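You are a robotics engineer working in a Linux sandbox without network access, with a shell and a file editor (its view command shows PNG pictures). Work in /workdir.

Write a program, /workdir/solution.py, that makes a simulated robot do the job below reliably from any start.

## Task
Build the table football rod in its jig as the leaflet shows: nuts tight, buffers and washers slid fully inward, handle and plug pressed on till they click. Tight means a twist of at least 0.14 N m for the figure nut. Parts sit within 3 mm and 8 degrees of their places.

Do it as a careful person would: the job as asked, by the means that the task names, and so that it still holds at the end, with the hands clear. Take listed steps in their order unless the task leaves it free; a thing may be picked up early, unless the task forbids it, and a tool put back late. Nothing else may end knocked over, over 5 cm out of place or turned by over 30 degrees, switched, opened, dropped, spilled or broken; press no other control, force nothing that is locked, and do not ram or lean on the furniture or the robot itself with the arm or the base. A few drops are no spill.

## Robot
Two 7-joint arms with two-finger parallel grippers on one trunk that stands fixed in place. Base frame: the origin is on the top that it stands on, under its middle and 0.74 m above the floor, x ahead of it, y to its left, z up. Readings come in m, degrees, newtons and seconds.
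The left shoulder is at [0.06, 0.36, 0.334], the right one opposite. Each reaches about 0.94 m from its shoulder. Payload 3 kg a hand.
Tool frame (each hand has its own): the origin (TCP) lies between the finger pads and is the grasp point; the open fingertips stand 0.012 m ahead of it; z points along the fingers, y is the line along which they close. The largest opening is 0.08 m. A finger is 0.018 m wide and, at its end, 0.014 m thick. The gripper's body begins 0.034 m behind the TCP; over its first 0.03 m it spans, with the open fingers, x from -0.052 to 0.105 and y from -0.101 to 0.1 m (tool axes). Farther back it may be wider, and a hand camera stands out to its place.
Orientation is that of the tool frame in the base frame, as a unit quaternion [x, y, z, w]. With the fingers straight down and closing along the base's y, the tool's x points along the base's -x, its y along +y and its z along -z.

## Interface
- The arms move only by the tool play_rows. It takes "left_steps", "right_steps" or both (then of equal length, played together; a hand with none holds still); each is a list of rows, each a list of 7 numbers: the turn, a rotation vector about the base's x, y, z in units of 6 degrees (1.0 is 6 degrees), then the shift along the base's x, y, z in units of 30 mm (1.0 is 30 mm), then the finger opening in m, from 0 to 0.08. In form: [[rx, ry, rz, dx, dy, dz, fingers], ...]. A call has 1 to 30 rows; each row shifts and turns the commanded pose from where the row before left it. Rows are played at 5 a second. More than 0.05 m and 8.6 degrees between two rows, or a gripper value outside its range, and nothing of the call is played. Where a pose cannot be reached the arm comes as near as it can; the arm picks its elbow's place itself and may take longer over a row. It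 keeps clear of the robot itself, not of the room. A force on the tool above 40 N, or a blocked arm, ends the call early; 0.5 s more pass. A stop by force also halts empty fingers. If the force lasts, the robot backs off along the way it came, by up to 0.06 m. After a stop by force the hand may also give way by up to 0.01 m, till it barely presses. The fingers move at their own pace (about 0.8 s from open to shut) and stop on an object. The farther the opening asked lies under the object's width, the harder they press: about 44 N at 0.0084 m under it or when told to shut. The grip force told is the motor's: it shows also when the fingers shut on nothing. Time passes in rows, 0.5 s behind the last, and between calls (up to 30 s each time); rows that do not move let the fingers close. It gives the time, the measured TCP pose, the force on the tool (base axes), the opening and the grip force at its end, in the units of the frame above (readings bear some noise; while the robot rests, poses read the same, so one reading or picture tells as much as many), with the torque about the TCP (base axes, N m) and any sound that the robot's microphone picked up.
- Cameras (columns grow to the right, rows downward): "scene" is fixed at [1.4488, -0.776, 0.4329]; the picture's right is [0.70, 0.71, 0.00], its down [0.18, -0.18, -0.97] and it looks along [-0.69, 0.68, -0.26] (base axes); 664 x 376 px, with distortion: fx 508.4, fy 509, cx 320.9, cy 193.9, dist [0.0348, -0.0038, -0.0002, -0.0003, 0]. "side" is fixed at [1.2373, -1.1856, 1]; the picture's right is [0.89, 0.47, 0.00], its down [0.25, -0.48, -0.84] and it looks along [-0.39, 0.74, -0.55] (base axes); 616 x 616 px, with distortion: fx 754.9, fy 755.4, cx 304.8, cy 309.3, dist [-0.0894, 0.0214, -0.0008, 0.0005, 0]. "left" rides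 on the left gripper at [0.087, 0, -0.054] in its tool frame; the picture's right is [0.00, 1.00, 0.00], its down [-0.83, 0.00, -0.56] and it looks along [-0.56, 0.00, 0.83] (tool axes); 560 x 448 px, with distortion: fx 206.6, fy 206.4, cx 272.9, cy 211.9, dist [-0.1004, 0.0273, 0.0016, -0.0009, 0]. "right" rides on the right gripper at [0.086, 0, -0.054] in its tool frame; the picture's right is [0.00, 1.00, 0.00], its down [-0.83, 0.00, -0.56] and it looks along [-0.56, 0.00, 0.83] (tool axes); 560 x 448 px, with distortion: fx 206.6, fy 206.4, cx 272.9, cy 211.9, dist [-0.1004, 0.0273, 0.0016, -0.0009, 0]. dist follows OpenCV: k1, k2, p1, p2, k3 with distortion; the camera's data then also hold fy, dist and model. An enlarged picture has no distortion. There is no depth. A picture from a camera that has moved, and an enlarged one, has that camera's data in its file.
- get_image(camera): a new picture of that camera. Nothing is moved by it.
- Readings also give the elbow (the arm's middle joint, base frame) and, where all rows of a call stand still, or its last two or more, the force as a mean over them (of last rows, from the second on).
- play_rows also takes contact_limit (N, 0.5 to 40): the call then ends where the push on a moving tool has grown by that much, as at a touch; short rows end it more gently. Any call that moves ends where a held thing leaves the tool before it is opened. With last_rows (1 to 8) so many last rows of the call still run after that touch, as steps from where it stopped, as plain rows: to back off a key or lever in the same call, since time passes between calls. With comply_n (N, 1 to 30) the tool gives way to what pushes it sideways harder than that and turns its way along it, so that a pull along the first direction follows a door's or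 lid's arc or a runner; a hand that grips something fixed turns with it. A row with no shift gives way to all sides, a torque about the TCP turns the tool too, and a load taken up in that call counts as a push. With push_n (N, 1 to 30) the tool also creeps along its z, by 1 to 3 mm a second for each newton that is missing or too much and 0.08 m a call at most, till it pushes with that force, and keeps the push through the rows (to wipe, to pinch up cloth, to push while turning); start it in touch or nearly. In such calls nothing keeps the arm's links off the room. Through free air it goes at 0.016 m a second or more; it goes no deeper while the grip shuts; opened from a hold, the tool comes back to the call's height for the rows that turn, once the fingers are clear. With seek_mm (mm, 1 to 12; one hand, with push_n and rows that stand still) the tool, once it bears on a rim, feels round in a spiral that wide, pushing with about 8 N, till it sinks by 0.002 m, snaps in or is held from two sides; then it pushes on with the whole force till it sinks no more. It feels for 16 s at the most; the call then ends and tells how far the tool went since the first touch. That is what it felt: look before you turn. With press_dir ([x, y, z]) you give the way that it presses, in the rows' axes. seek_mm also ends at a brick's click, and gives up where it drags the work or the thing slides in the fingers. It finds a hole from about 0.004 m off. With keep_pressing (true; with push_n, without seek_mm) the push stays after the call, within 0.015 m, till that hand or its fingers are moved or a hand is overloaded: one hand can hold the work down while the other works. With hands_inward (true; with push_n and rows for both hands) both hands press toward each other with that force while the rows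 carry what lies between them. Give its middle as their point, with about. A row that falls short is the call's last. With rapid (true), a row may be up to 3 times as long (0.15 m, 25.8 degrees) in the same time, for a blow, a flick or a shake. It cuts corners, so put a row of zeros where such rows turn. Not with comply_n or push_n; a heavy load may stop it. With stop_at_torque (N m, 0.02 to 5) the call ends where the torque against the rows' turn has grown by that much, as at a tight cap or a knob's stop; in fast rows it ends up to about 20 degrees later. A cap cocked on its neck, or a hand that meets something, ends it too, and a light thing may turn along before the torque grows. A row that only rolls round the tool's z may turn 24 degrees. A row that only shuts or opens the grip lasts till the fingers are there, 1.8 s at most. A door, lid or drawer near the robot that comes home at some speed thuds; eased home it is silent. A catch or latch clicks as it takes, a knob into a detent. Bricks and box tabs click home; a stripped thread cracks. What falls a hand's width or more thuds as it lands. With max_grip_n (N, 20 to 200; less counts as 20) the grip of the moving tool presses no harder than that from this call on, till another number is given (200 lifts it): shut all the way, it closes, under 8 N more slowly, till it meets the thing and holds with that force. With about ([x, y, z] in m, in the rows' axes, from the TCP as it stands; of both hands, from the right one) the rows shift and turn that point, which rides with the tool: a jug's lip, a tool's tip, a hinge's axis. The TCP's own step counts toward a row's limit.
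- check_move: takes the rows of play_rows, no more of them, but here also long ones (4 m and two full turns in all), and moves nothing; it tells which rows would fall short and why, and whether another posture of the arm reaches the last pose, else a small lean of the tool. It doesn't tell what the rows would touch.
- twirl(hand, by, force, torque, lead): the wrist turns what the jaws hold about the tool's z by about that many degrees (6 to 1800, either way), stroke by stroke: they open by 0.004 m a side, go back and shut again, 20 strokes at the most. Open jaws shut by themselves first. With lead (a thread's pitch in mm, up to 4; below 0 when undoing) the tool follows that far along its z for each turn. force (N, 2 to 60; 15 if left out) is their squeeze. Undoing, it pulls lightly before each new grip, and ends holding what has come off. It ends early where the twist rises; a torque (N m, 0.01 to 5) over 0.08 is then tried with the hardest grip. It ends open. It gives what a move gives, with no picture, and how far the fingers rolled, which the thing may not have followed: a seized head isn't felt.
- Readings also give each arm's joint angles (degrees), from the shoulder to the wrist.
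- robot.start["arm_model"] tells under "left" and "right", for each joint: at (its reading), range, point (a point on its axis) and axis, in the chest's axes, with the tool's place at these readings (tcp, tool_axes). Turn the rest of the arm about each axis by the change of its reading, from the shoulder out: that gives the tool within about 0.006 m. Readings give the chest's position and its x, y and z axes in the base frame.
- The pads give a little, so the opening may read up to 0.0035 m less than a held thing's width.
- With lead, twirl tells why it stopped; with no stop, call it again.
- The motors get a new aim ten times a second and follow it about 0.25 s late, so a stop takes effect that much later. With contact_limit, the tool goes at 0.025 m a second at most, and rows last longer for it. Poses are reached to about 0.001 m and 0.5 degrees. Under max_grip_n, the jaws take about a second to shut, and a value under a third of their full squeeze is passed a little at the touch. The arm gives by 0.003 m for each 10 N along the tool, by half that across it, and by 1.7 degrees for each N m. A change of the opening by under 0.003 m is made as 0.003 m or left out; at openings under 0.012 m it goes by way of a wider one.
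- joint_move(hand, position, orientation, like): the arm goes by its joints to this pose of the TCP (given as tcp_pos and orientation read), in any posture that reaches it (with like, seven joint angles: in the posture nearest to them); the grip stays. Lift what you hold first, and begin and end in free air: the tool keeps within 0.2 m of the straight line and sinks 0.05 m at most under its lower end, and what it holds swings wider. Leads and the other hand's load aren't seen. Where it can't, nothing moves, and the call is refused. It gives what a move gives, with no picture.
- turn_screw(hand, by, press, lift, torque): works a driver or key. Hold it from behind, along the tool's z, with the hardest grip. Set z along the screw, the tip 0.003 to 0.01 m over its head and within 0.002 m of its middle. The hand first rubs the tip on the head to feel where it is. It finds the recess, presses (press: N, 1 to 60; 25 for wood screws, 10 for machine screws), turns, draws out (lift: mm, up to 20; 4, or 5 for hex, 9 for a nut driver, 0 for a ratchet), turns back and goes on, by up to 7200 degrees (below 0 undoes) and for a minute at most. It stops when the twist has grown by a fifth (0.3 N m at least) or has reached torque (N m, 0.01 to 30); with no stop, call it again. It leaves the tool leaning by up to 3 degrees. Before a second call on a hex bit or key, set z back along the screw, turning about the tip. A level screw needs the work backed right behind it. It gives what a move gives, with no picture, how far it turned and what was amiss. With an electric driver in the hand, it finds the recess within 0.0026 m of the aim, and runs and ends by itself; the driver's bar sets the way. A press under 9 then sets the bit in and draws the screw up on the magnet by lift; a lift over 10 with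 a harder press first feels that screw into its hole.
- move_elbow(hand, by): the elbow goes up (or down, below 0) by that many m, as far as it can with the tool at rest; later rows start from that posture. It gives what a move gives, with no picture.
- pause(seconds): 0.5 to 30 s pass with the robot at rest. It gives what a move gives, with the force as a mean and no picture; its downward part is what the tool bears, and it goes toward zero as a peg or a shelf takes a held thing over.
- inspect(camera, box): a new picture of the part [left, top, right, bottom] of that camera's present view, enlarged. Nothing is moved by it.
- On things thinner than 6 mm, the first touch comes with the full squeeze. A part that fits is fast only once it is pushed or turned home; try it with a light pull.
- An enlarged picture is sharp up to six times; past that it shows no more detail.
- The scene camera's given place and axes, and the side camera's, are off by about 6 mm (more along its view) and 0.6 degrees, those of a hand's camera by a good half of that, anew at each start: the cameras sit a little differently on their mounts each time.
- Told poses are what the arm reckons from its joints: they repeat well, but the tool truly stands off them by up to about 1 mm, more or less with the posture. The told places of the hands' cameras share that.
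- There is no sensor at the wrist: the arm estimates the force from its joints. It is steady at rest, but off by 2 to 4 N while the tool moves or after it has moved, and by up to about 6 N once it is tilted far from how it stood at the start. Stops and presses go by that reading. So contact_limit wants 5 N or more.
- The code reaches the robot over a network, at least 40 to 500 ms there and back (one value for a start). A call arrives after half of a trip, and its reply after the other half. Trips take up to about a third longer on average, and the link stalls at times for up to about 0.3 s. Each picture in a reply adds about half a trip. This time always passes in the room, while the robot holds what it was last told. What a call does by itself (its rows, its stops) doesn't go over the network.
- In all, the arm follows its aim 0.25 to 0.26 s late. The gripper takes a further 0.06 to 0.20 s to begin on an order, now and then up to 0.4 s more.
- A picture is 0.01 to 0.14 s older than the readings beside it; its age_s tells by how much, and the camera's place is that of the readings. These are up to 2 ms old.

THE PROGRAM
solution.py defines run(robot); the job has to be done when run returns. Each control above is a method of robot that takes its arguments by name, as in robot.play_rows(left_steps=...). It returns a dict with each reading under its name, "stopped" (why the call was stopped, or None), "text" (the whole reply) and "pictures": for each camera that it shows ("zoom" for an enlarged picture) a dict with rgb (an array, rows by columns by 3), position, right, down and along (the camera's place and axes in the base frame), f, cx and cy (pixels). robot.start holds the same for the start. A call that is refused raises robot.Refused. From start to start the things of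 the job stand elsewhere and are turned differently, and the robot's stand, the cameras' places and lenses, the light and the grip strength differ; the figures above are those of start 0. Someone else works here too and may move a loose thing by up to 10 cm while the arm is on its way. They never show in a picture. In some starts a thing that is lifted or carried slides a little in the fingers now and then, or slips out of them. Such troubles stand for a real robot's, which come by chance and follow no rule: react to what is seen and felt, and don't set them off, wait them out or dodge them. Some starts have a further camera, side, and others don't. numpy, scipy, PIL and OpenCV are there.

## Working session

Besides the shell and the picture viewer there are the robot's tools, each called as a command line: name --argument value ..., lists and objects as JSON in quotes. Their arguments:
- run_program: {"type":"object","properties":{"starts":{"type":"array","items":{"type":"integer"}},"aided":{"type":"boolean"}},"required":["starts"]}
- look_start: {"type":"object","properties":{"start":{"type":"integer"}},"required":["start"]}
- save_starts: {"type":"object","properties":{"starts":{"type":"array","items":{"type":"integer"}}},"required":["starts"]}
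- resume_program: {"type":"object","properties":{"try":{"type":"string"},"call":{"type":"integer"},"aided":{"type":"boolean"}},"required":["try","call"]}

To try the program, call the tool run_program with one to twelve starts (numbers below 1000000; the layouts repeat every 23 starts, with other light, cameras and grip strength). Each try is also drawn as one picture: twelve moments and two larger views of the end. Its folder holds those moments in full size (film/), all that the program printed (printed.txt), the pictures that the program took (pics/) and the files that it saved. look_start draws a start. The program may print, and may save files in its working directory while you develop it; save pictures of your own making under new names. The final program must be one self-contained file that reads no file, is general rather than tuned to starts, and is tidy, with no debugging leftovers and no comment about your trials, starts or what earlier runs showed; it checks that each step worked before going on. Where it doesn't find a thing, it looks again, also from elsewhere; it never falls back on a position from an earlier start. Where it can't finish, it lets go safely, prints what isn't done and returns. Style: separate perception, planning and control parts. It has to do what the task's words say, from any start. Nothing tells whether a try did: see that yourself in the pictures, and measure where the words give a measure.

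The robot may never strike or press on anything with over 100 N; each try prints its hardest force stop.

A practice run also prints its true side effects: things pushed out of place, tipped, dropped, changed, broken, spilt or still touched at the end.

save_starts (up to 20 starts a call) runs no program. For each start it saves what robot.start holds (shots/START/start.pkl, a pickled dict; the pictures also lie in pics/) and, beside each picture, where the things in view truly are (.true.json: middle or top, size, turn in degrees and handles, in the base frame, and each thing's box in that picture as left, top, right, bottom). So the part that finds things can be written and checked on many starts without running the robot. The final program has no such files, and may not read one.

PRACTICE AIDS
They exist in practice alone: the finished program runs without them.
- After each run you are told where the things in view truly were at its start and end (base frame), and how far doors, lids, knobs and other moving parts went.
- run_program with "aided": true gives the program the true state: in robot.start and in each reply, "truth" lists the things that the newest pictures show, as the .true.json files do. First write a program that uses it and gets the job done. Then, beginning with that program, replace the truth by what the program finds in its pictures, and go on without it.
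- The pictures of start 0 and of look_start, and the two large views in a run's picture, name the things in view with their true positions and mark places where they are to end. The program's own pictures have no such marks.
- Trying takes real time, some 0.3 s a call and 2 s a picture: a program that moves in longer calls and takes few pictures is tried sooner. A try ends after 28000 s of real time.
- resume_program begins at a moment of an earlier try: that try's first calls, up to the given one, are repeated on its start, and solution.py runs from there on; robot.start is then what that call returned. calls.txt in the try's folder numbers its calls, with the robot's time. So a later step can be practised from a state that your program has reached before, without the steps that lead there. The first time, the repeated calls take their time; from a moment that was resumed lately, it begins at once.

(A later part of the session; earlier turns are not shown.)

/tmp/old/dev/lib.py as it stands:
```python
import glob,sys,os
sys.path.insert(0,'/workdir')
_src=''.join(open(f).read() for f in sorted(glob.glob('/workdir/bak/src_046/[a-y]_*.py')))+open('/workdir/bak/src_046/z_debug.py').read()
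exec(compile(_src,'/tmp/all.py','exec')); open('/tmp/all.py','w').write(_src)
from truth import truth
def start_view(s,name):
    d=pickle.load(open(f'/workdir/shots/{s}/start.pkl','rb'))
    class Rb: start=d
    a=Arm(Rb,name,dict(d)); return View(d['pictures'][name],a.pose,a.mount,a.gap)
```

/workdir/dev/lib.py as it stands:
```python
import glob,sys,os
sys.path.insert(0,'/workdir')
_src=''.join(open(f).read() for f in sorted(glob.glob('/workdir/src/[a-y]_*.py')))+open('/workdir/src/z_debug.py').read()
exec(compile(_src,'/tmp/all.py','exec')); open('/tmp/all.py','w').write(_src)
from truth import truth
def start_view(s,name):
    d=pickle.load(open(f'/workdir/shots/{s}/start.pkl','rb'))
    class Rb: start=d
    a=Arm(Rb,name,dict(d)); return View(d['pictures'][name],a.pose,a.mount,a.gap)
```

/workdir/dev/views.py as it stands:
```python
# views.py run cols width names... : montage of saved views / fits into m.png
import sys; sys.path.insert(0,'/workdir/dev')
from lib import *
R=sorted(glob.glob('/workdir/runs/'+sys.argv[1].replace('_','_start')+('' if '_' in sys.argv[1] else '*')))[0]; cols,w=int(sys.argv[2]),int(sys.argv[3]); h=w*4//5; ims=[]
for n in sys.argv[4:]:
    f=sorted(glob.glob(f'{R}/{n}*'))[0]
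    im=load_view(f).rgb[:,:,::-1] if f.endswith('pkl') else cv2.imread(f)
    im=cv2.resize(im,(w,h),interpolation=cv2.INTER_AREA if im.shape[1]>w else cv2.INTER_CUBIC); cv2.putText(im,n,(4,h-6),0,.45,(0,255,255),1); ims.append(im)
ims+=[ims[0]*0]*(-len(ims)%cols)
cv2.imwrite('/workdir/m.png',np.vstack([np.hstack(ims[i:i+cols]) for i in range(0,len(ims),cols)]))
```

View /workdir/m.png

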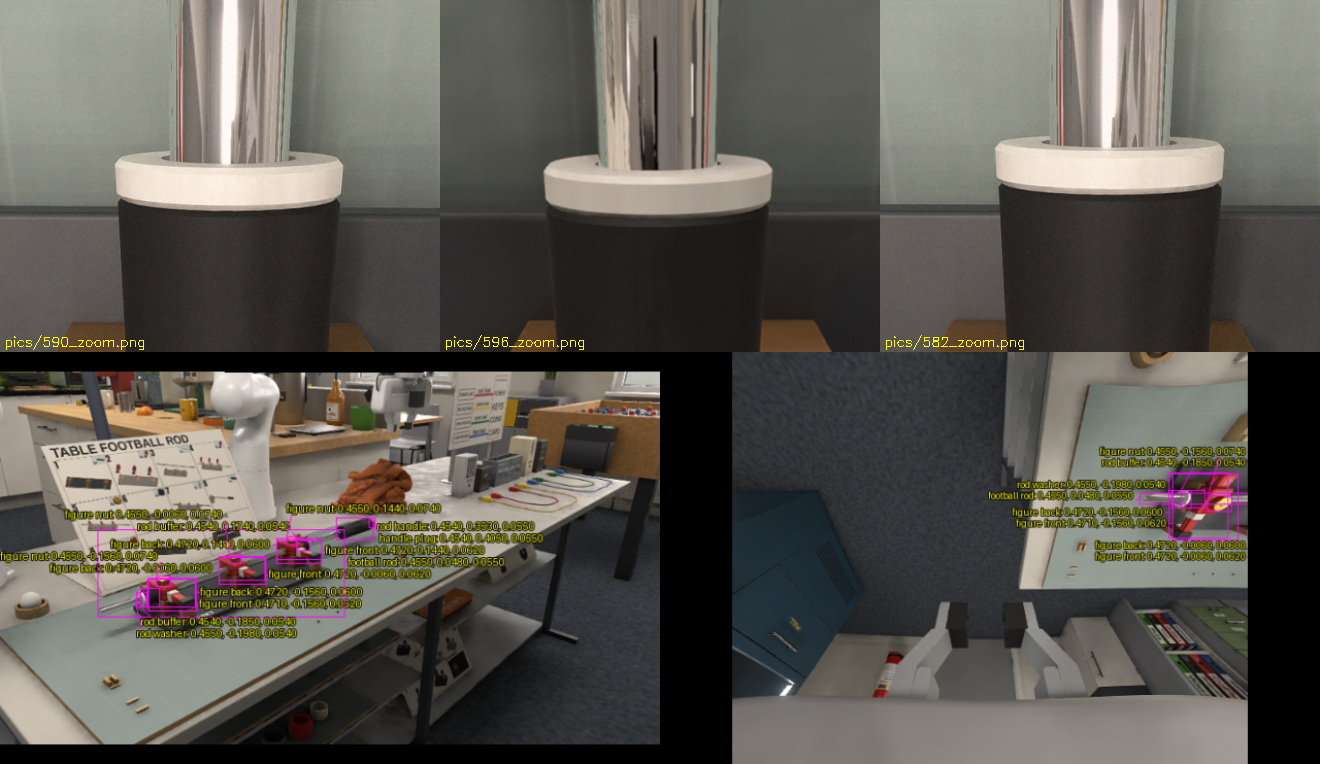

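run_program --starts '[2013,2014,2015,2016,2017,2018,2019,2020,2021,2022,2023]'

```text
start 2013: the program ran to its end; ended at 1616 s after 604 calls; force stops 0; side effects: none; picture: runs/066_start2013/film.png
truly, at the start (base frame, m): figure back middle [0.62, -0.225, 0.028], turned 90.0 degrees; figure front middle [0.516, 0.321, 0.016], turned 160.0 degrees; figure back middle [0.62, -0.155, 0.028], turned 90.0 degrees; figure front middle [0.441, 0.333, 0.016], turned -167.0 degrees; figure back middle [0.62, -0.085, 0.028], turned 90.0 degrees; figure front middle [0.653, 0.286, 0.016], turned -83.0 degrees; football rod middle [0.361, 0.065, 0.035], turned 180.0 degrees; rod buffer middle [0.651, -0.315, 0.022], turned 180.0 degrees; rod washer middle [0.578, -0.315, 0.022], turned 0.0 degrees; rod buffer middle [0.581, 0.445, 0.022], turned 180.0 degrees; rod washer middle [0.578, 0.375, 0.022], turned 0.0 degrees; figure nut middle [0.66, 0.01, 0.014], turned 90.0 degrees; figure nut middle [0.66, 0.06, 0.014], turned 90.0 degrees; figure nut middle [0.66, 0.11, 0.014], turned 90.0 degrees; rod handle middle [0.651, 0.43, 0.025], turned 180.0 degrees; handle plug middle [0.596, 0.081, 0.022], turned -124.0 degrees
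truly, at the end (base frame, m): figure back middle [0.472, -0.156, 0.06], turned 90.0 degrees; figure front middle [0.472, -0.006, 0.062], turned 90.0 degrees; figure back middle [0.473, -0.006, 0.06], turned 90.0 degrees; figure front middle [0.473, 0.145, 0.062], turned 90.0 degrees; figure back middle [0.473, 0.144, 0.06], turned 90.0 degrees; figure front middle [0.472, -0.156, 0.062], turned 90.0 degrees; football rod middle [0.455, 0.048, 0.055], turned 180.0 degrees; rod buffer middle [0.455, -0.185, 0.054], turned -180.0 degrees; rod washer middle [0.455, -0.198, 0.054], turned 0.0 degrees; rod buffer middle [0.456, 0.174, 0.054], turned 180.0 degrees; rod washer middle [0.455, 0.188, 0.054], turned -1.0 degrees; figure nut middle [0.455, -0.156, 0.074], turned 67.0 degrees; figure nut middle [0.455, -0.006, 0.074], turned 68.0 degrees; figure nut middle [0.455, 0.144, 0.074], turned 59.0 degrees; rod handle middle [0.456, 0.353, 0.055], turned -180.0 degrees; handle plug middle [0.456, 0.405, 0.054], turned -180.0 degrees
figure front 2: a move was stopped: stopped in row 4 (left hand): the held thing left the tool; the commanded pose is now the measured one
The rod is built.

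start 2014: the program ran to its end; ended at 1499 s after 573 calls; force stops 0; side effects: none; picture: runs/066_start2014/film.png
truly, at the start (base frame, m): figure back middle [0.62, -0.225, 0.028], turned 90.0 degrees; figure front middle [0.431, 0.352, 0.016], turned -37.0 degrees; figure back middle [0.62, -0.155, 0.028], turned 90.0 degrees; figure front middle [0.615, 0.188, 0.016], turned 7.0 degrees; figure back middle [0.62, -0.085, 0.028], turned 90.0 degrees; figure front middle [0.62, 0.295, 0.016], turned 90.0 degrees; football rod middle [0.361, 0.065, 0.035], turned 180.0 degrees; rod buffer middle [0.651, -0.315, 0.022], turned 180.0 degrees; rod washer middle [0.578, -0.315, 0.022], turned 0.0 degrees; rod buffer middle [0.581, 0.445, 0.022], turned 180.0 degrees; rod washer middle [0.578, 0.375, 0.022], turned 0.0 degrees; figure nut middle [0.66, 0.01, 0.014], turned 90.0 degrees; figure nut middle [0.66, 0.06, 0.014], turned 90.0 degrees; figure nut middle [0.66, 0.11, 0.014], turned 90.0 degrees; rod handle middle [0.651, 0.43, 0.025], turned 180.0 degrees; handle plug middle [0.596, 0.081, 0.022], turned -124.0 degrees
truly, at the end (base frame, m): figure back middle [0.473, -0.156, 0.06], turned 90.0 degrees; figure front middle [0.472, 0.144, 0.062], turned 90.0 degrees; figure back middle [0.472, -0.006, 0.06], turned 90.0 degrees; figure front middle [0.473, -0.156, 0.062], turned 90.0 degrees; figure back middle [0.472, 0.144, 0.06], turned 90.0 degrees; figure front middle [0.472, -0.005, 0.062], turned 90.0 degrees; football rod middle [0.455, 0.048, 0.055], turned 0.0 degrees; rod buffer middle [0.455, -0.185, 0.054], turned -180.0 degrees; rod washer middle [0.455, -0.198, 0.054], turned 0.0 degrees; rod buffer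 middle [0.454, 0.174, 0.054], turned -180.0 degrees; rod washer middle [0.455, 0.187, 0.054], turned 0.0 degrees; figure nut middle [0.455, -0.156, 0.074], turned 69.0 degrees; figure nut middle [0.455, -0.006, 0.074], turned 68.0 degrees; figure nut middle [0.455, 0.144, 0.074], turned 68.0 degrees; rod handle middle [0.454, 0.353, 0.055], turned -180.0 degrees; handle plug middle [0.454, 0.405, 0.055], turned -180.0 degrees
The rod is built.

start 2015: the program ran to its end; ended at 1510 s after 588 calls; force stops 0; side effects: none; picture: runs/066_start2015/film.png
truly, at the start (base frame, m): figure back middle [0.619, -0.225, 0.028], turned 90.0 degrees; figure front middle [0.42, 0.321, 0.016], turned 84.0 degrees; figure back middle [0.619, -0.155, 0.028], turned 90.0 degrees; figure front middle [0.484, 0.239, 0.016], turned -83.0 degrees; figure back middle [0.619, -0.085, 0.028], turned 90.0 degrees; figure front middle [0.613, 0.267, 0.016], turned 159.0 degrees; football rod middle [0.361, 0.065, 0.035], turned 180.0 degrees; rod buffer middle [0.651, -0.315, 0.022], turned 180.0 degrees; rod washer middle [0.578, -0.315, 0.022], turned 0.0 degrees; rod buffer middle [0.581, 0.445, 0.022], turned 180.0 degrees; rod washer middle [0.579, 0.375, 0.022], turned 0.0 degrees; figure nut middle [0.66, 0.01, 0.014], turned 90.0 degrees; figure nut middle [0.66, 0.06, 0.014], turned 90.0 degrees; figure nut middle [0.66, 0.11, 0.014], turned 90.0 degrees; rod handle middle [0.651, 0.43, 0.025], turned 180.0 degrees; handle plug middle [0.596, 0.081, 0.022], turned -124.0 degrees
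truly, at the end (base frame, m): figure back middle [0.472, -0.156, 0.06], turned 90.0 degrees; figure front middle [0.473, 0.144, 0.062], turned 90.0 degrees; figure back middle [0.472, -0.006, 0.06], turned 90.0 degrees; figure front middle [0.472, -0.006, 0.062], turned 90.0 degrees; figure back middle [0.473, 0.144, 0.06], turned 90.0 degrees; figure front middle [0.471, -0.156, 0.062], turned 90.0 degrees; football rod middle [0.455, 0.048, 0.055], turned 180.0 degrees; rod buffer middle [0.454, -0.185, 0.054], turned 180.0 degrees; rod washer middle [0.454, -0.198, 0.054], turned 0.0 degrees; rod buffer middle [0.455, 0.174, 0.054], turned 180.0 degrees; rod washer middle [0.455, 0.187, 0.054], turned 0.0 degrees; figure nut middle [0.454, -0.156, 0.074], turned 70.0 degrees; figure nut middle [0.455, -0.006, 0.074], turned 68.0 degrees; figure nut middle [0.455, 0.144, 0.074], turned 68.0 degrees; rod handle middle [0.456, 0.353, 0.055], turned -180.0 degrees; handle plug middle [0.456, 0.404, 0.055], turned 180.0 degrees
figure back 3: the figure back is not where it was expected
The rod is built.

start 2016: the program ran to its end; ended at 1358 s after 547 calls; force stops 0; side effects: none; picture: runs/066_start2016/film.png
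truly, at the start (base frame, m): figure back middle [0.62, -0.225, 0.028], turned 90.0 degrees; figure front middle [0.486, 0.347, 0.016], turned -145.0 degrees; figure back middle [0.62, -0.155, 0.028], turned 90.0 degrees; figure front middle [0.449, 0.241, 0.016], turned 73.0 degrees; figure back middle [0.62, -0.085, 0.028], turned 90.0 degrees; figure front middle [0.62, 0.295, 0.016], turned 90.0 degrees; football rod middle [0.361, 0.065, 0.035], turned 180.0 degrees; rod buffer middle [0.651, -0.315, 0.022], turned 180.0 degrees; rod washer middle [0.578, -0.315, 0.022], turned 0.0 degrees; rod buffer middle [0.581, 0.445, 0.022], turned 180.0 degrees; rod washer middle [0.578, 0.375, 0.022], turned 0.0 degrees; figure nut middle [0.66, 0.01, 0.014], turned 90.0 degrees; figure nut middle [0.66, 0.06, 0.014], turned 90.0 degrees; figure nut middle [0.66, 0.11, 0.014], turned 90.0 degrees; rod handle middle [0.651, 0.43, 0.025], turned 180.0 degrees; handle plug middle [0.596, 0.081, 0.022], turned -124.0 degrees
truly, at the end (base frame, m): figure back middle [0.473, -0.156, 0.06], turned 90.0 degrees; figure front middle [0.472, 0.144, 0.062], turned 90.0 degrees; figure back middle [0.473, -0.006, 0.06], turned 90.0 degrees; figure front middle [0.473, -0.156, 0.062], turned 90.0 degrees; figure back middle [0.472, 0.144, 0.06], turned 90.0 degrees; figure front middle [0.472, -0.006, 0.062], turned 90.0 degrees; football rod middle [0.455, 0.048, 0.055], turned 0.0 degrees; rod buffer middle [0.455, -0.185, 0.054], turned -180.0 degrees; rod washer middle [0.455, -0.198, 0.054], turned 0.0 degrees; rod buffer middle [0.455, 0.174, 0.054], turned -180.0 degrees; rod washer middle [0.455, 0.187, 0.054], turned 0.0 degrees; figure nut middle [0.455, -0.156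, 0.074], turned 53.0 degrees; figure nut middle [0.455, -0.006, 0.074], turned 64.0 degrees; figure nut middle [0.455, 0.144, 0.074], turned 65.0 degrees; rod handle middle [0.454, 0.353, 0.055], turned -180.0 degrees; handle plug middle [0.454, 0.405, 0.054], turned -180.0 degrees
The rod is built.

start 2017: the program ran to its end; ended at 1385 s after 559 calls; force stops 0; side effects: none; picture: runs/066_start2017/film.png
truly, at the start (base frame, m): figure back middle [0.62, -0.225, 0.028], turned 90.0 degrees; figure front middle [0.62, 0.165, 0.016], turned 90.0 degrees; figure back middle [0.62, -0.155, 0.028], turned 90.0 degrees; figure front middle [0.585, 0.26, 0.016], turned 63.0 degrees; figure back middle [0.62, -0.085, 0.028], turned 90.0 degrees; figure front middle [0.465, 0.273, 0.016], turned -33.0 degrees; football rod middle [0.361, 0.065, 0.035], turned 180.0 degrees; rod buffer middle [0.651, -0.315, 0.022], turned 180.0 degrees; rod washer middle [0.578, -0.315, 0.022], turned 0.0 degrees; rod buffer middle [0.581, 0.445, 0.022], turned 180.0 degrees; rod washer middle [0.578, 0.375, 0.022], turned 0.0 degrees; figure nut middle [0.66, 0.01, 0.014], turned 90.0 degrees; figure nut middle [0.66, 0.06, 0.014], turned 90.0 degrees; figure nut middle [0.66, 0.11, 0.014], turned 90.0 degrees; rod handle middle [0.651, 0.43, 0.025], turned 180.0 degrees; handle plug middle [0.596, 0.081, 0.022], turned -124.0 degrees
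truly, at the end (base frame, m): figure back middle [0.473, -0.156, 0.06], turned 90.0 degrees; figure front middle [0.473, -0.156, 0.062], turned 90.0 degrees; figure back middle [0.472, -0.006, 0.06], turned 90.0 degrees; figure front middle [0.472, -0.006, 0.062], turned 90.0 degrees; figure back middle [0.472, 0.144, 0.06], turned 90.0 degrees; figure front middle [0.472, 0.144, 0.062], turned 90.0 degrees; football rod middle [0.455, 0.048, 0.055], turned -180.0 degrees; rod buffer middle [0.455, -0.185, 0.054], turned 180.0 degrees; rod washer middle [0.455, -0.198, 0.054], turned 0.0 degrees; rod buffer middle [0.454, 0.174, 0.054], turned -180.0 degrees; rod washer middle [0.454, 0.188, 0.054], turned 0.0 degrees; figure nut middle [0.455, -0.156, 0.074], turned 62.0 degrees; figure nut middle [0.455, -0.006, 0.074], turned 67.0 degrees; figure nut middle [0.454, 0.144, 0.074], turned 69.0 degrees; rod handle middle [0.453, 0.353, 0.055], turned -180.0 degrees; handle plug middle [0.453, 0.405, 0.054], turned -180.0 degrees
The rod is built.

start 2018: the program ran to its end; ended at 1461 s after 562 calls; force stops 0; side effects: none; picture: runs/066_start2018/film.png
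truly, at the start (base frame, m): figure back middle [0.619, -0.225, 0.028], turned 90.0 degrees; figure front middle [0.524, 0.367, 0.016], turned -1.0 degrees; figure back middle [0.619, -0.155, 0.028], turned 90.0 degrees; figure front middle [0.642, 0.201, 0.016], turned 120.0 degrees; figure back middle [0.619, -0.085, 0.028], turned 90.0 degrees; figure front middle [0.641, 0.302, 0.016], turned -74.0 degrees; football rod middle [0.361, 0.065, 0.035], turned 180.0 degrees; rod buffer middle [0.651, -0.315, 0.022], turned 180.0 degrees; rod washer middle [0.578, -0.315, 0.022], turned 0.0 degrees; rod buffer middle [0.581, 0.445, 0.022], turned 180.0 degrees; rod washer middle [0.579, 0.375, 0.022], turned 0.0 degrees; figure nut middle [0.66, 0.01, 0.014], turned 90.0 degrees; figure nut middle [0.66, 0.06, 0.014], turned 90.0 degrees; figure nut middle [0.66, 0.11, 0.014], turned 90.0 degrees; rod handle middle [0.651, 0.43, 0.025], turned 180.0 degrees; handle plug middle [0.596, 0.081, 0.022], turned -124.0 degrees
truly, at the end (base frame, m): figure back middle [0.472, -0.156, 0.06], turned 90.0 degrees; figure front middle [0.473, 0.143, 0.062], turned 90.0 degrees; figure back middle [0.473, -0.006, 0.06], turned 90.0 degrees; figure front middle [0.472, -0.156, 0.062], turned 90.0 degrees; figure back middle [0.473, 0.144, 0.06], turned 90.0 degrees; figure front middle [0.472, -0.006, 0.062], turned 89.0 degrees; football rod middle [0.455, 0.048, 0.055], turned 0.0 degrees; rod buffer middle [0.454, -0.185, 0.054], turned 180.0 degrees; rod washer middle [0.454, -0.198, 0.054], turned 0.0 degrees; rod buffer middle [0.455, 0.174, 0.054], turned 180.0 degrees; rod washer middle [0.456, 0.188, 0.054], turned 0.0 degrees; figure nut middle [0.454, -0.156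, 0.074], turned 64.0 degrees; figure nut middle [0.455, -0.006, 0.074], turned 62.0 degrees; figure nut middle [0.455, 0.144, 0.074], turned 68.0 degrees; rod handle middle [0.456, 0.353, 0.055], turned -180.0 degrees; handle plug middle [0.456, 0.404, 0.055], turned 180.0 degrees
The rod is built.

start 2019: the program ran to its end; ended at 1565 s after 598 calls; force stops 0; side effects: none; picture: runs/066_start2019/film.png
truly, at the start (base frame, m): figure back middle [0.62, -0.225, 0.028], turned 90.0 degrees; figure front middle [0.444, 0.279, 0.016], turned -112.0 degrees; figure back middle [0.62, -0.155, 0.028], turned 90.0 degrees; figure front middle [0.469, 0.387, 0.016], turned 103.0 degrees; figure back middle [0.62, -0.085, 0.028], turned 90.0 degrees; figure front middle [0.612, 0.223, 0.016], turned 175.0 degrees; football rod middle [0.361, 0.065, 0.035], turned 180.0 degrees; rod buffer middle [0.651, -0.315, 0.022], turned 180.0 degrees; rod washer middle [0.578, -0.315, 0.022], turned 0.0 degrees; rod buffer middle [0.581, 0.445, 0.022], turned 180.0 degrees; rod washer middle [0.578, 0.375, 0.022], turned 0.0 degrees; figure nut middle [0.66, 0.01, 0.014], turned 90.0 degrees; figure nut middle [0.66, 0.06, 0.014], turned 90.0 degrees; figure nut middle [0.66, 0.11, 0.014], turned 90.0 degrees; rod handle middle [0.651, 0.43, 0.025], turned 180.0 degrees; handle plug middle [0.596, 0.081, 0.022], turned -124.0 degrees
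truly, at the end (base frame, m): figure back middle [0.472, -0.156, 0.06], turned 90.0 degrees; figure front middle [0.472, -0.005, 0.062], turned 90.0 degrees; figure back middle [0.472, -0.006, 0.06], turned 90.0 degrees; figure front middle [0.472, 0.145, 0.062], turned 91.0 degrees; figure back middle [0.473, 0.144, 0.06], turned 90.0 degrees; figure front middle [0.471, -0.155, 0.062], turned 90.0 degrees; football rod middle [0.455, 0.048, 0.055], turned 180.0 degrees; rod buffer middle [0.454, -0.185, 0.054], turned 0.0 degrees; rod washer middle [0.454, -0.198, 0.054], turned 0.0 degrees; rod buffer middle [0.455, 0.174, 0.054], turned 180.0 degrees; rod washer middle [0.455, 0.187, 0.054], turned 0.0 degrees; figure nut middle [0.454, -0.156, 0.074], turned 65.0 degrees; figure nut middle [0.455, -0.006, 0.074], turned 65.0 degrees; figure nut middle [0.455, 0.144, 0.074], turned 19.0 degrees; rod handle middle [0.456, 0.353, 0.055], turned 180.0 degrees; handle plug middle [0.456, 0.404, 0.054], turned 180.0 degrees
The rod is built.

start 2020: the program ran to its end; ended at 1444 s after 573 calls; force stops 0; side effects: none; picture: runs/066_start2020/film.png
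truly, at the start (base frame, m): figure back middle [0.619, -0.225, 0.028], turned 90.0 degrees; figure front middle [0.507, 0.297, 0.016], turned 63.0 degrees; figure back middle [0.619, -0.155, 0.028], turned 90.0 degrees; figure front middle [0.641, 0.281, 0.016], turned 60.0 degrees; figure back middle [0.619, -0.085, 0.028], turned 90.0 degrees; figure front middle [0.404, 0.268, 0.016], turned -170.0 degrees; football rod middle [0.361, 0.065, 0.035], turned 180.0 degrees; rod buffer middle [0.651, -0.315, 0.022], turned 180.0 degrees; rod washer middle [0.578, -0.315, 0.022], turned 0.0 degrees; rod buffer middle [0.581, 0.445, 0.022], turned 180.0 degrees; rod washer middle [0.579, 0.375, 0.022], turned 0.0 degrees; figure nut middle [0.66, 0.01, 0.014], turned 90.0 degrees; figure nut middle [0.66, 0.06, 0.014], turned 90.0 degrees; figure nut middle [0.66, 0.11, 0.014], turned 90.0 degrees; rod handle middle [0.651, 0.43, 0.025], turned 180.0 degrees; handle plug middle [0.596, 0.081, 0.022], turned -124.0 degrees
truly, at the end (base frame, m): figure back middle [0.472, -0.156, 0.06], turned 90.0 degrees; figure front middle [0.472, -0.005, 0.062], turned 90.0 degrees; figure back middle [0.472, -0.006, 0.06], turned 90.0 degrees; figure front middle [0.472, -0.156, 0.062], turned 90.0 degrees; figure back middle [0.472, 0.144, 0.06], turned 90.0 degrees; figure front middle [0.472, 0.144, 0.062], turned 90.0 degrees; football rod middle [0.454, 0.048, 0.055], turned 0.0 degrees; rod buffer middle [0.454, -0.185, 0.054], turned -179.0 degrees; rod washer middle [0.454, -0.198, 0.054], turned 0.0 degrees; rod buffer middle [0.454, 0.174, 0.054], turned 173.0 degrees; rod washer middle [0.455, 0.187, 0.054], turned 4.0 degrees; figure nut middle [0.455,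 -0.156, 0.074], turned 62.0 degrees; figure nut middle [0.455, -0.006, 0.074], turned 64.0 degrees; figure nut middle [0.455, 0.144, 0.074], turned 64.0 degrees; rod handle middle [0.455, 0.353, 0.055], turned -180.0 degrees; handle plug middle [0.455, 0.405, 0.055], turned -180.0 degrees
The rod is built.

start 2021: the program ran to its end; ended at 1586 s after 596 calls; force stops 0; side effects: none; picture: runs/066_start2021/film.png
truly, at the start (base frame, m): figure back middle [0.62, -0.225, 0.028], turned 90.0 degrees; figure front middle [0.62, 0.165, 0.016], turned 90.0 degrees; figure back middle [0.62, -0.155, 0.028], turned 90.0 degrees; figure front middle [0.625, 0.287, 0.016], turned 42.0 degrees; figure back middle [0.62, -0.085, 0.028], turned 90.0 degrees; figure front middle [0.418, 0.316, 0.016], turned -114.0 degrees; football rod middle [0.361, 0.065, 0.035], turned 180.0 degrees; rod buffer middle [0.651, -0.315, 0.022], turned 180.0 degrees; rod washer middle [0.578, -0.315, 0.022], turned 0.0 degrees; rod buffer middle [0.581, 0.445, 0.022], turned 180.0 degrees; rod washer middle [0.578, 0.375, 0.022], turned 0.0 degrees; figure nut middle [0.66, 0.01, 0.014], turned 90.0 degrees; figure nut middle [0.66, 0.06, 0.014], turned 90.0 degrees; figure nut middle [0.66, 0.11, 0.014], turned 90.0 degrees; rod handle middle [0.651, 0.43, 0.025], turned 180.0 degrees; handle plug middle [0.596, 0.081, 0.022], turned -124.0 degrees
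truly, at the end (base frame, m): figure back middle [0.472, -0.156, 0.06], turned 90.0 degrees; figure front middle [0.472, -0.156, 0.062], turned 89.0 degrees; figure back middle [0.472, -0.006, 0.06], turned 90.0 degrees; figure front middle [0.472, -0.006, 0.062], turned 89.0 degrees; figure back middle [0.472, 0.144, 0.06], turned 90.0 degrees; figure front middle [0.472, 0.145, 0.062], turned 90.0 degrees; football rod middle [0.455, 0.048, 0.055], turned -180.0 degrees; rod buffer middle [0.455, -0.185, 0.054], turned -180.0 degrees; rod washer middle [0.455, -0.198, 0.054], turned 0.0 degrees; rod buffer middle [0.454, 0.174, 0.054], turned -180.0 degrees; rod washer middle [0.454, 0.188, 0.054], turned 0.0 degrees; figure nut middle [0.455, -0.156, 0.074], turned 62.0 degrees; figure nut middle [0.455, -0.006, 0.074], turned 63.0 degrees; figure nut middle [0.454, 0.144, 0.074], turned 61.0 degrees; rod handle middle [0.454, 0.353, 0.055], turned -180.0 degrees; handle plug middle [0.454, 0.405, 0.054], turned -180.0 degrees
figure back 2: the figure back is not where it was expected
The rod is built.

start 2022: the program ran to its end; ended at 1459 s after 586 calls; force stops 0; side effects: none; picture: runs/066_start2022/film.png
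truly, at the start (base frame, m): figure back middle [0.62, -0.225, 0.028], turned 90.0 degrees; figure front middle [0.615, 0.34, 0.016], turned -86.0 degrees; figure back middle [0.62, -0.155, 0.028], turned 90.0 degrees; figure front middle [0.62, 0.23, 0.016], turned 90.0 degrees; figure back middle [0.62, -0.085, 0.028], turned 90.0 degrees; figure front middle [0.479, 0.27, 0.016], turned 144.0 degrees; football rod middle [0.361, 0.065, 0.035], turned 180.0 degrees; rod buffer middle [0.651, -0.315, 0.022], turned 180.0 degrees; rod washer middle [0.578, -0.315, 0.022], turned 0.0 degrees; rod buffer middle [0.581, 0.445, 0.022], turned 180.0 degrees; rod washer middle [0.578, 0.375, 0.022], turned 0.0 degrees; figure nut middle [0.66, 0.01, 0.014], turned 90.0 degrees; figure nut middle [0.66, 0.06, 0.014], turned 90.0 degrees; figure nut middle [0.66, 0.11, 0.014], turned 90.0 degrees; rod handle middle [0.651, 0.43, 0.025], turned 180.0 degrees; handle plug middle [0.596, 0.081, 0.022], turned -124.0 degrees
truly, at the end (base frame, m): figure back middle [0.472, -0.156, 0.06], turned 90.0 degrees; figure front middle [0.472, 0.144, 0.062], turned 90.0 degrees; figure back middle [0.472, -0.006, 0.06], turned 90.0 degrees; figure front middle [0.471, -0.155, 0.062], turned 90.0 degrees; figure back middle [0.472, 0.144, 0.06], turned 90.0 degrees; figure front middle [0.471, -0.006, 0.062], turned 90.0 degrees; football rod middle [0.455, 0.048, 0.055], turned 180.0 degrees; rod buffer middle [0.454, -0.185, 0.054], turned 0.0 degrees; rod washer middle [0.454, -0.198, 0.054], turned 0.0 degrees; rod buffer middle [0.455, 0.174, 0.054], turned 0.0 degrees; rod washer middle [0.455, 0.187, 0.054], turned 0.0 degrees; figure nut middle [0.454, -0.156, 0.074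], turned 59.0 degrees; figure nut middle [0.454, -0.006, 0.074], turned 63.0 degrees; figure nut middle [0.455, 0.144, 0.074], turned 37.0 degrees; rod handle middle [0.455, 0.354, 0.055], turned -180.0 degrees; handle plug middle [0.455, 0.405, 0.055], turned -180.0 degrees
The rod is built.

start 2023: the program ran to its end; ended at 1719 s after 654 calls; force stops 0; side effects: none; picture: runs/066_start2023/film.png
truly, at the start (base frame, m): figure back middle [0.62, -0.225, 0.028], turned 90.0 degrees; figure front middle [0.432, 0.336, 0.016], turned -27.0 degrees; figure back middle [0.62, -0.155, 0.028], turned 90.0 degrees; figure front middle [0.617, 0.228, 0.016], turned -68.0 degrees; figure back middle [0.62, -0.085, 0.028], turned 90.0 degrees; figure front middle [0.502, 0.282, 0.016], turned 177.0 degrees; football rod middle [0.361, 0.065, 0.035], turned 180.0 degrees; rod buffer middle [0.651, -0.315, 0.022], turned 180.0 degrees; rod washer middle [0.578, -0.315, 0.022], turned 0.0 degrees; rod buffer middle [0.581, 0.445, 0.022], turned 180.0 degrees; rod washer middle [0.578, 0.375, 0.022], turned 0.0 degrees; figure nut middle [0.66, 0.01, 0.014], turned 90.0 degrees; figure nut middle [0.66, 0.06, 0.014], turned 90.0 degrees; figure nut middle [0.66, 0.11, 0.014], turned 90.0 degrees; rod handle middle [0.651, 0.43, 0.025], turned 180.0 degrees; handle plug middle [0.596, 0.081, 0.022], turned -124.0 degrees
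truly, at the end (base frame, m): figure back middle [0.472, -0.156, 0.06], turned 90.0 degrees; figure front middle [0.472, 0.145, 0.062], turned 90.0 degrees; figure back middle [0.472, -0.006, 0.06], turned 90.0 degrees; figure front middle [0.472, -0.156, 0.062], turned 90.0 degrees; figure back middle [0.473, 0.144, 0.06], turned 90.0 degrees; figure front middle [0.472, -0.005, 0.062], turned 90.0 degrees; football rod middle [0.455, 0.048, 0.055], turned 0.0 degrees; rod buffer middle [0.454, -0.185, 0.054], turned 179.0 degrees; rod washer middle [0.454, -0.198, 0.054], turned 0.0 degrees; rod buffer middle [0.455, 0.174, 0.054], turned 180.0 degrees; rod washer middle [0.455, 0.187, 0.054], turned 0.0 degrees; figure nut middle [0.454, -0.156, 0.074], turned 67.0 degrees; figure nut middle [0.455, -0.006, 0.074], turned 65.0 degrees; figure nut middle [0.455, 0.144, 0.074], turned 66.0 degrees; rod handle middle [0.456, 0.353, 0.055], turned 180.0 degrees; handle plug middle [0.456, 0.405, 0.055], turned 180.0 degrees
figure back 1: a move was stopped: stopped in row 5 (right hand): the held thing left the tool; the commanded pose is now the measured one
figure back 3: a move was stopped: stopped in row 6 (left hand): the held thing left the tool; the commanded pose is now the measured one
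The rod is built.
```

```bash
cd /workdir; L=$(ls runs/066_start2020/pics | grep png | tail -3); for f in $L; do cat runs/066_start2020/pics/${f%.png}.json; echo; done; python3 dev/views.py 066_2020 3 440 $(for f in $L; do echo pics/$f; done) && python3 - <<'EOF'
import cv2,numpy as np
a=cv2.imread('/workdir/m.png'); f=cv2.imread('/workdir/runs/066_start2023/film.png')[600:]
f=cv2.resize(f,(a.shape[1],f.shape[0]*a.shape[1]//f.shape[1])); cv2.imwrite('/workdir/m.png',np.vstack([a,f]))
EOF
cmp solution.py bak/final_064.py && cmp solution.py runs/066_start2023/solution.py && echo "solution.py is the tested build"; grep -nE "open\(|pickle|truth|imwrite|np\.load|np\.save|start [0-9]|debug|TODO" solution.py; grep -n "print(" solution.py
echo "tries with drops:"; grep -lE "left the tool|slipped" runs/06[456]_*/printed.txt | wc -l; grep -hE "left the tool|slipped" runs/06[456]_*/printed.txt | wc -l; echo "not where expected:"; grep -l "not where it was" runs/06[456]_*/printed.txt | wc -l; echo other; grep -hvE "left the tool|not where it was|The rod is built" runs/06[456]_*/printed.txt; grep -l "The rod is built" runs/06[456]_*/printed.txt | wc -l
```

```text
{"position": [0.4555, -0.2069, 0.1639], "right": [-1.0, -0.0004, -0.0028], "down": [-0.0019, 0.828, 0.5607], "along": [0.0021, 0.5607, -0.828], "f": 1052.3, "cx": 278.7, "cy": 818.3, "age_s": 0.051}
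{"position": [0.4554, -0.2073, 0.1631], "right": [-1.0, 0.0008, 0.0004], "down": [0.0009, 0.8274, 0.5616], "along": [0.0002, 0.5616, -0.8274], "f": 1063.1, "cx": 286.9, "cy": 824.2, "age_s": 0.033}
{"position": [0.4547, 0.1964, 0.1642], "right": [1.0, 0.001, -0.0048], "down": [0.0036, -0.8258, 0.5641], "along": [-0.0033, -0.5641, -0.8257], "f": 1004.5, "cx": 286.5, "cy": 770.6, "age_s": 0.048}
solution.py is the tested build
926:def footprint(part, by=(0, 0, 0)):
1009:        room = grown(footprint(part), 14) > 0
1011:                if other is not part and other.kind is not ROD and room[footprint(other) > 0].any()]
1045:        return self.on_mat & lower | (grown(footprint(part), 1) > 0)
1105:    if not under[footprint(part) > 0].any():
1110:        ways = [way for way in ways if room[footprint(part, distance * way) > 0].all()
1113:            if not under[footprint(part, distance * way) > 0].any():
1145:        if all(room[footprint(part, by) > 0].all() for by in path):
1886:                print(f"{name}: {trouble}")
1900:        print("Not done: " + ", ".join(name for name, _ in steps) if steps else "The rod is built.")
tries with drops:
7
8
not where expected:
7
other
right buffer: the fingers missed the buffer
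35
```

View /workdir/m.png

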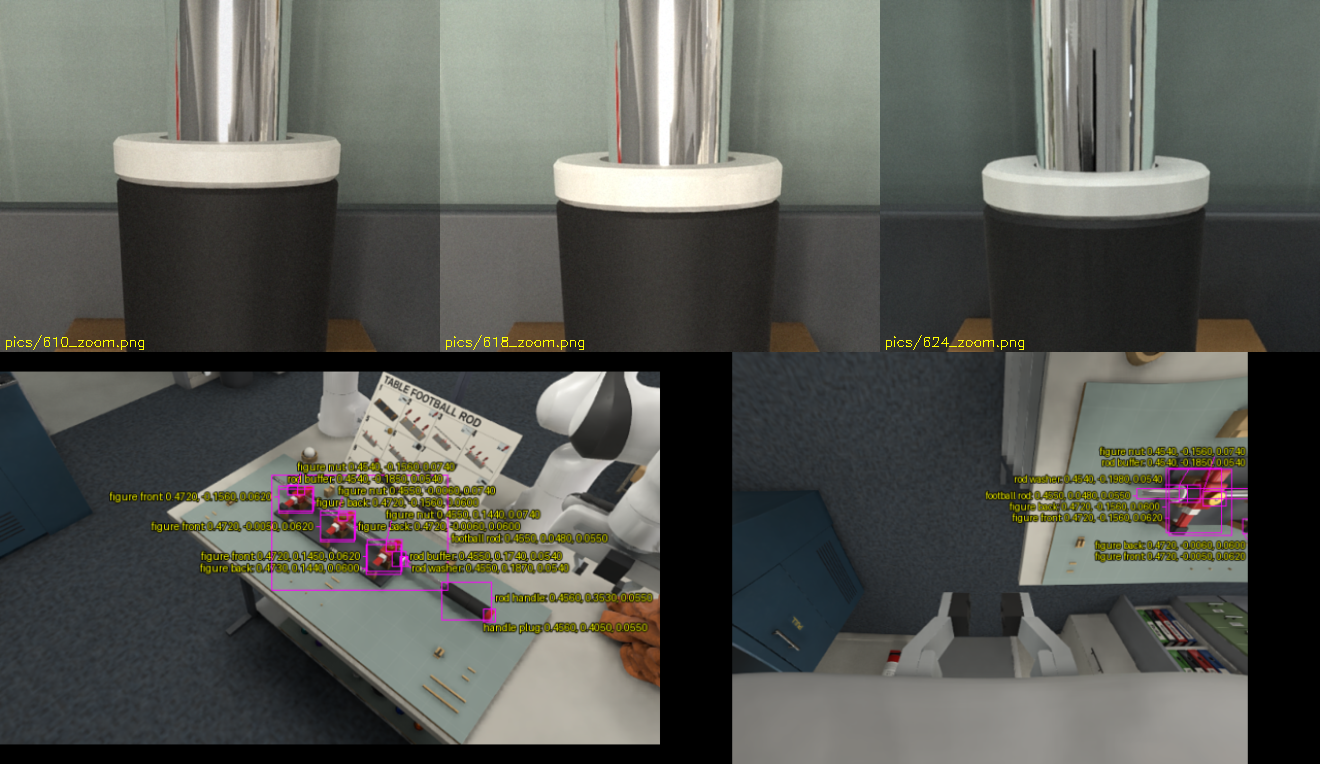

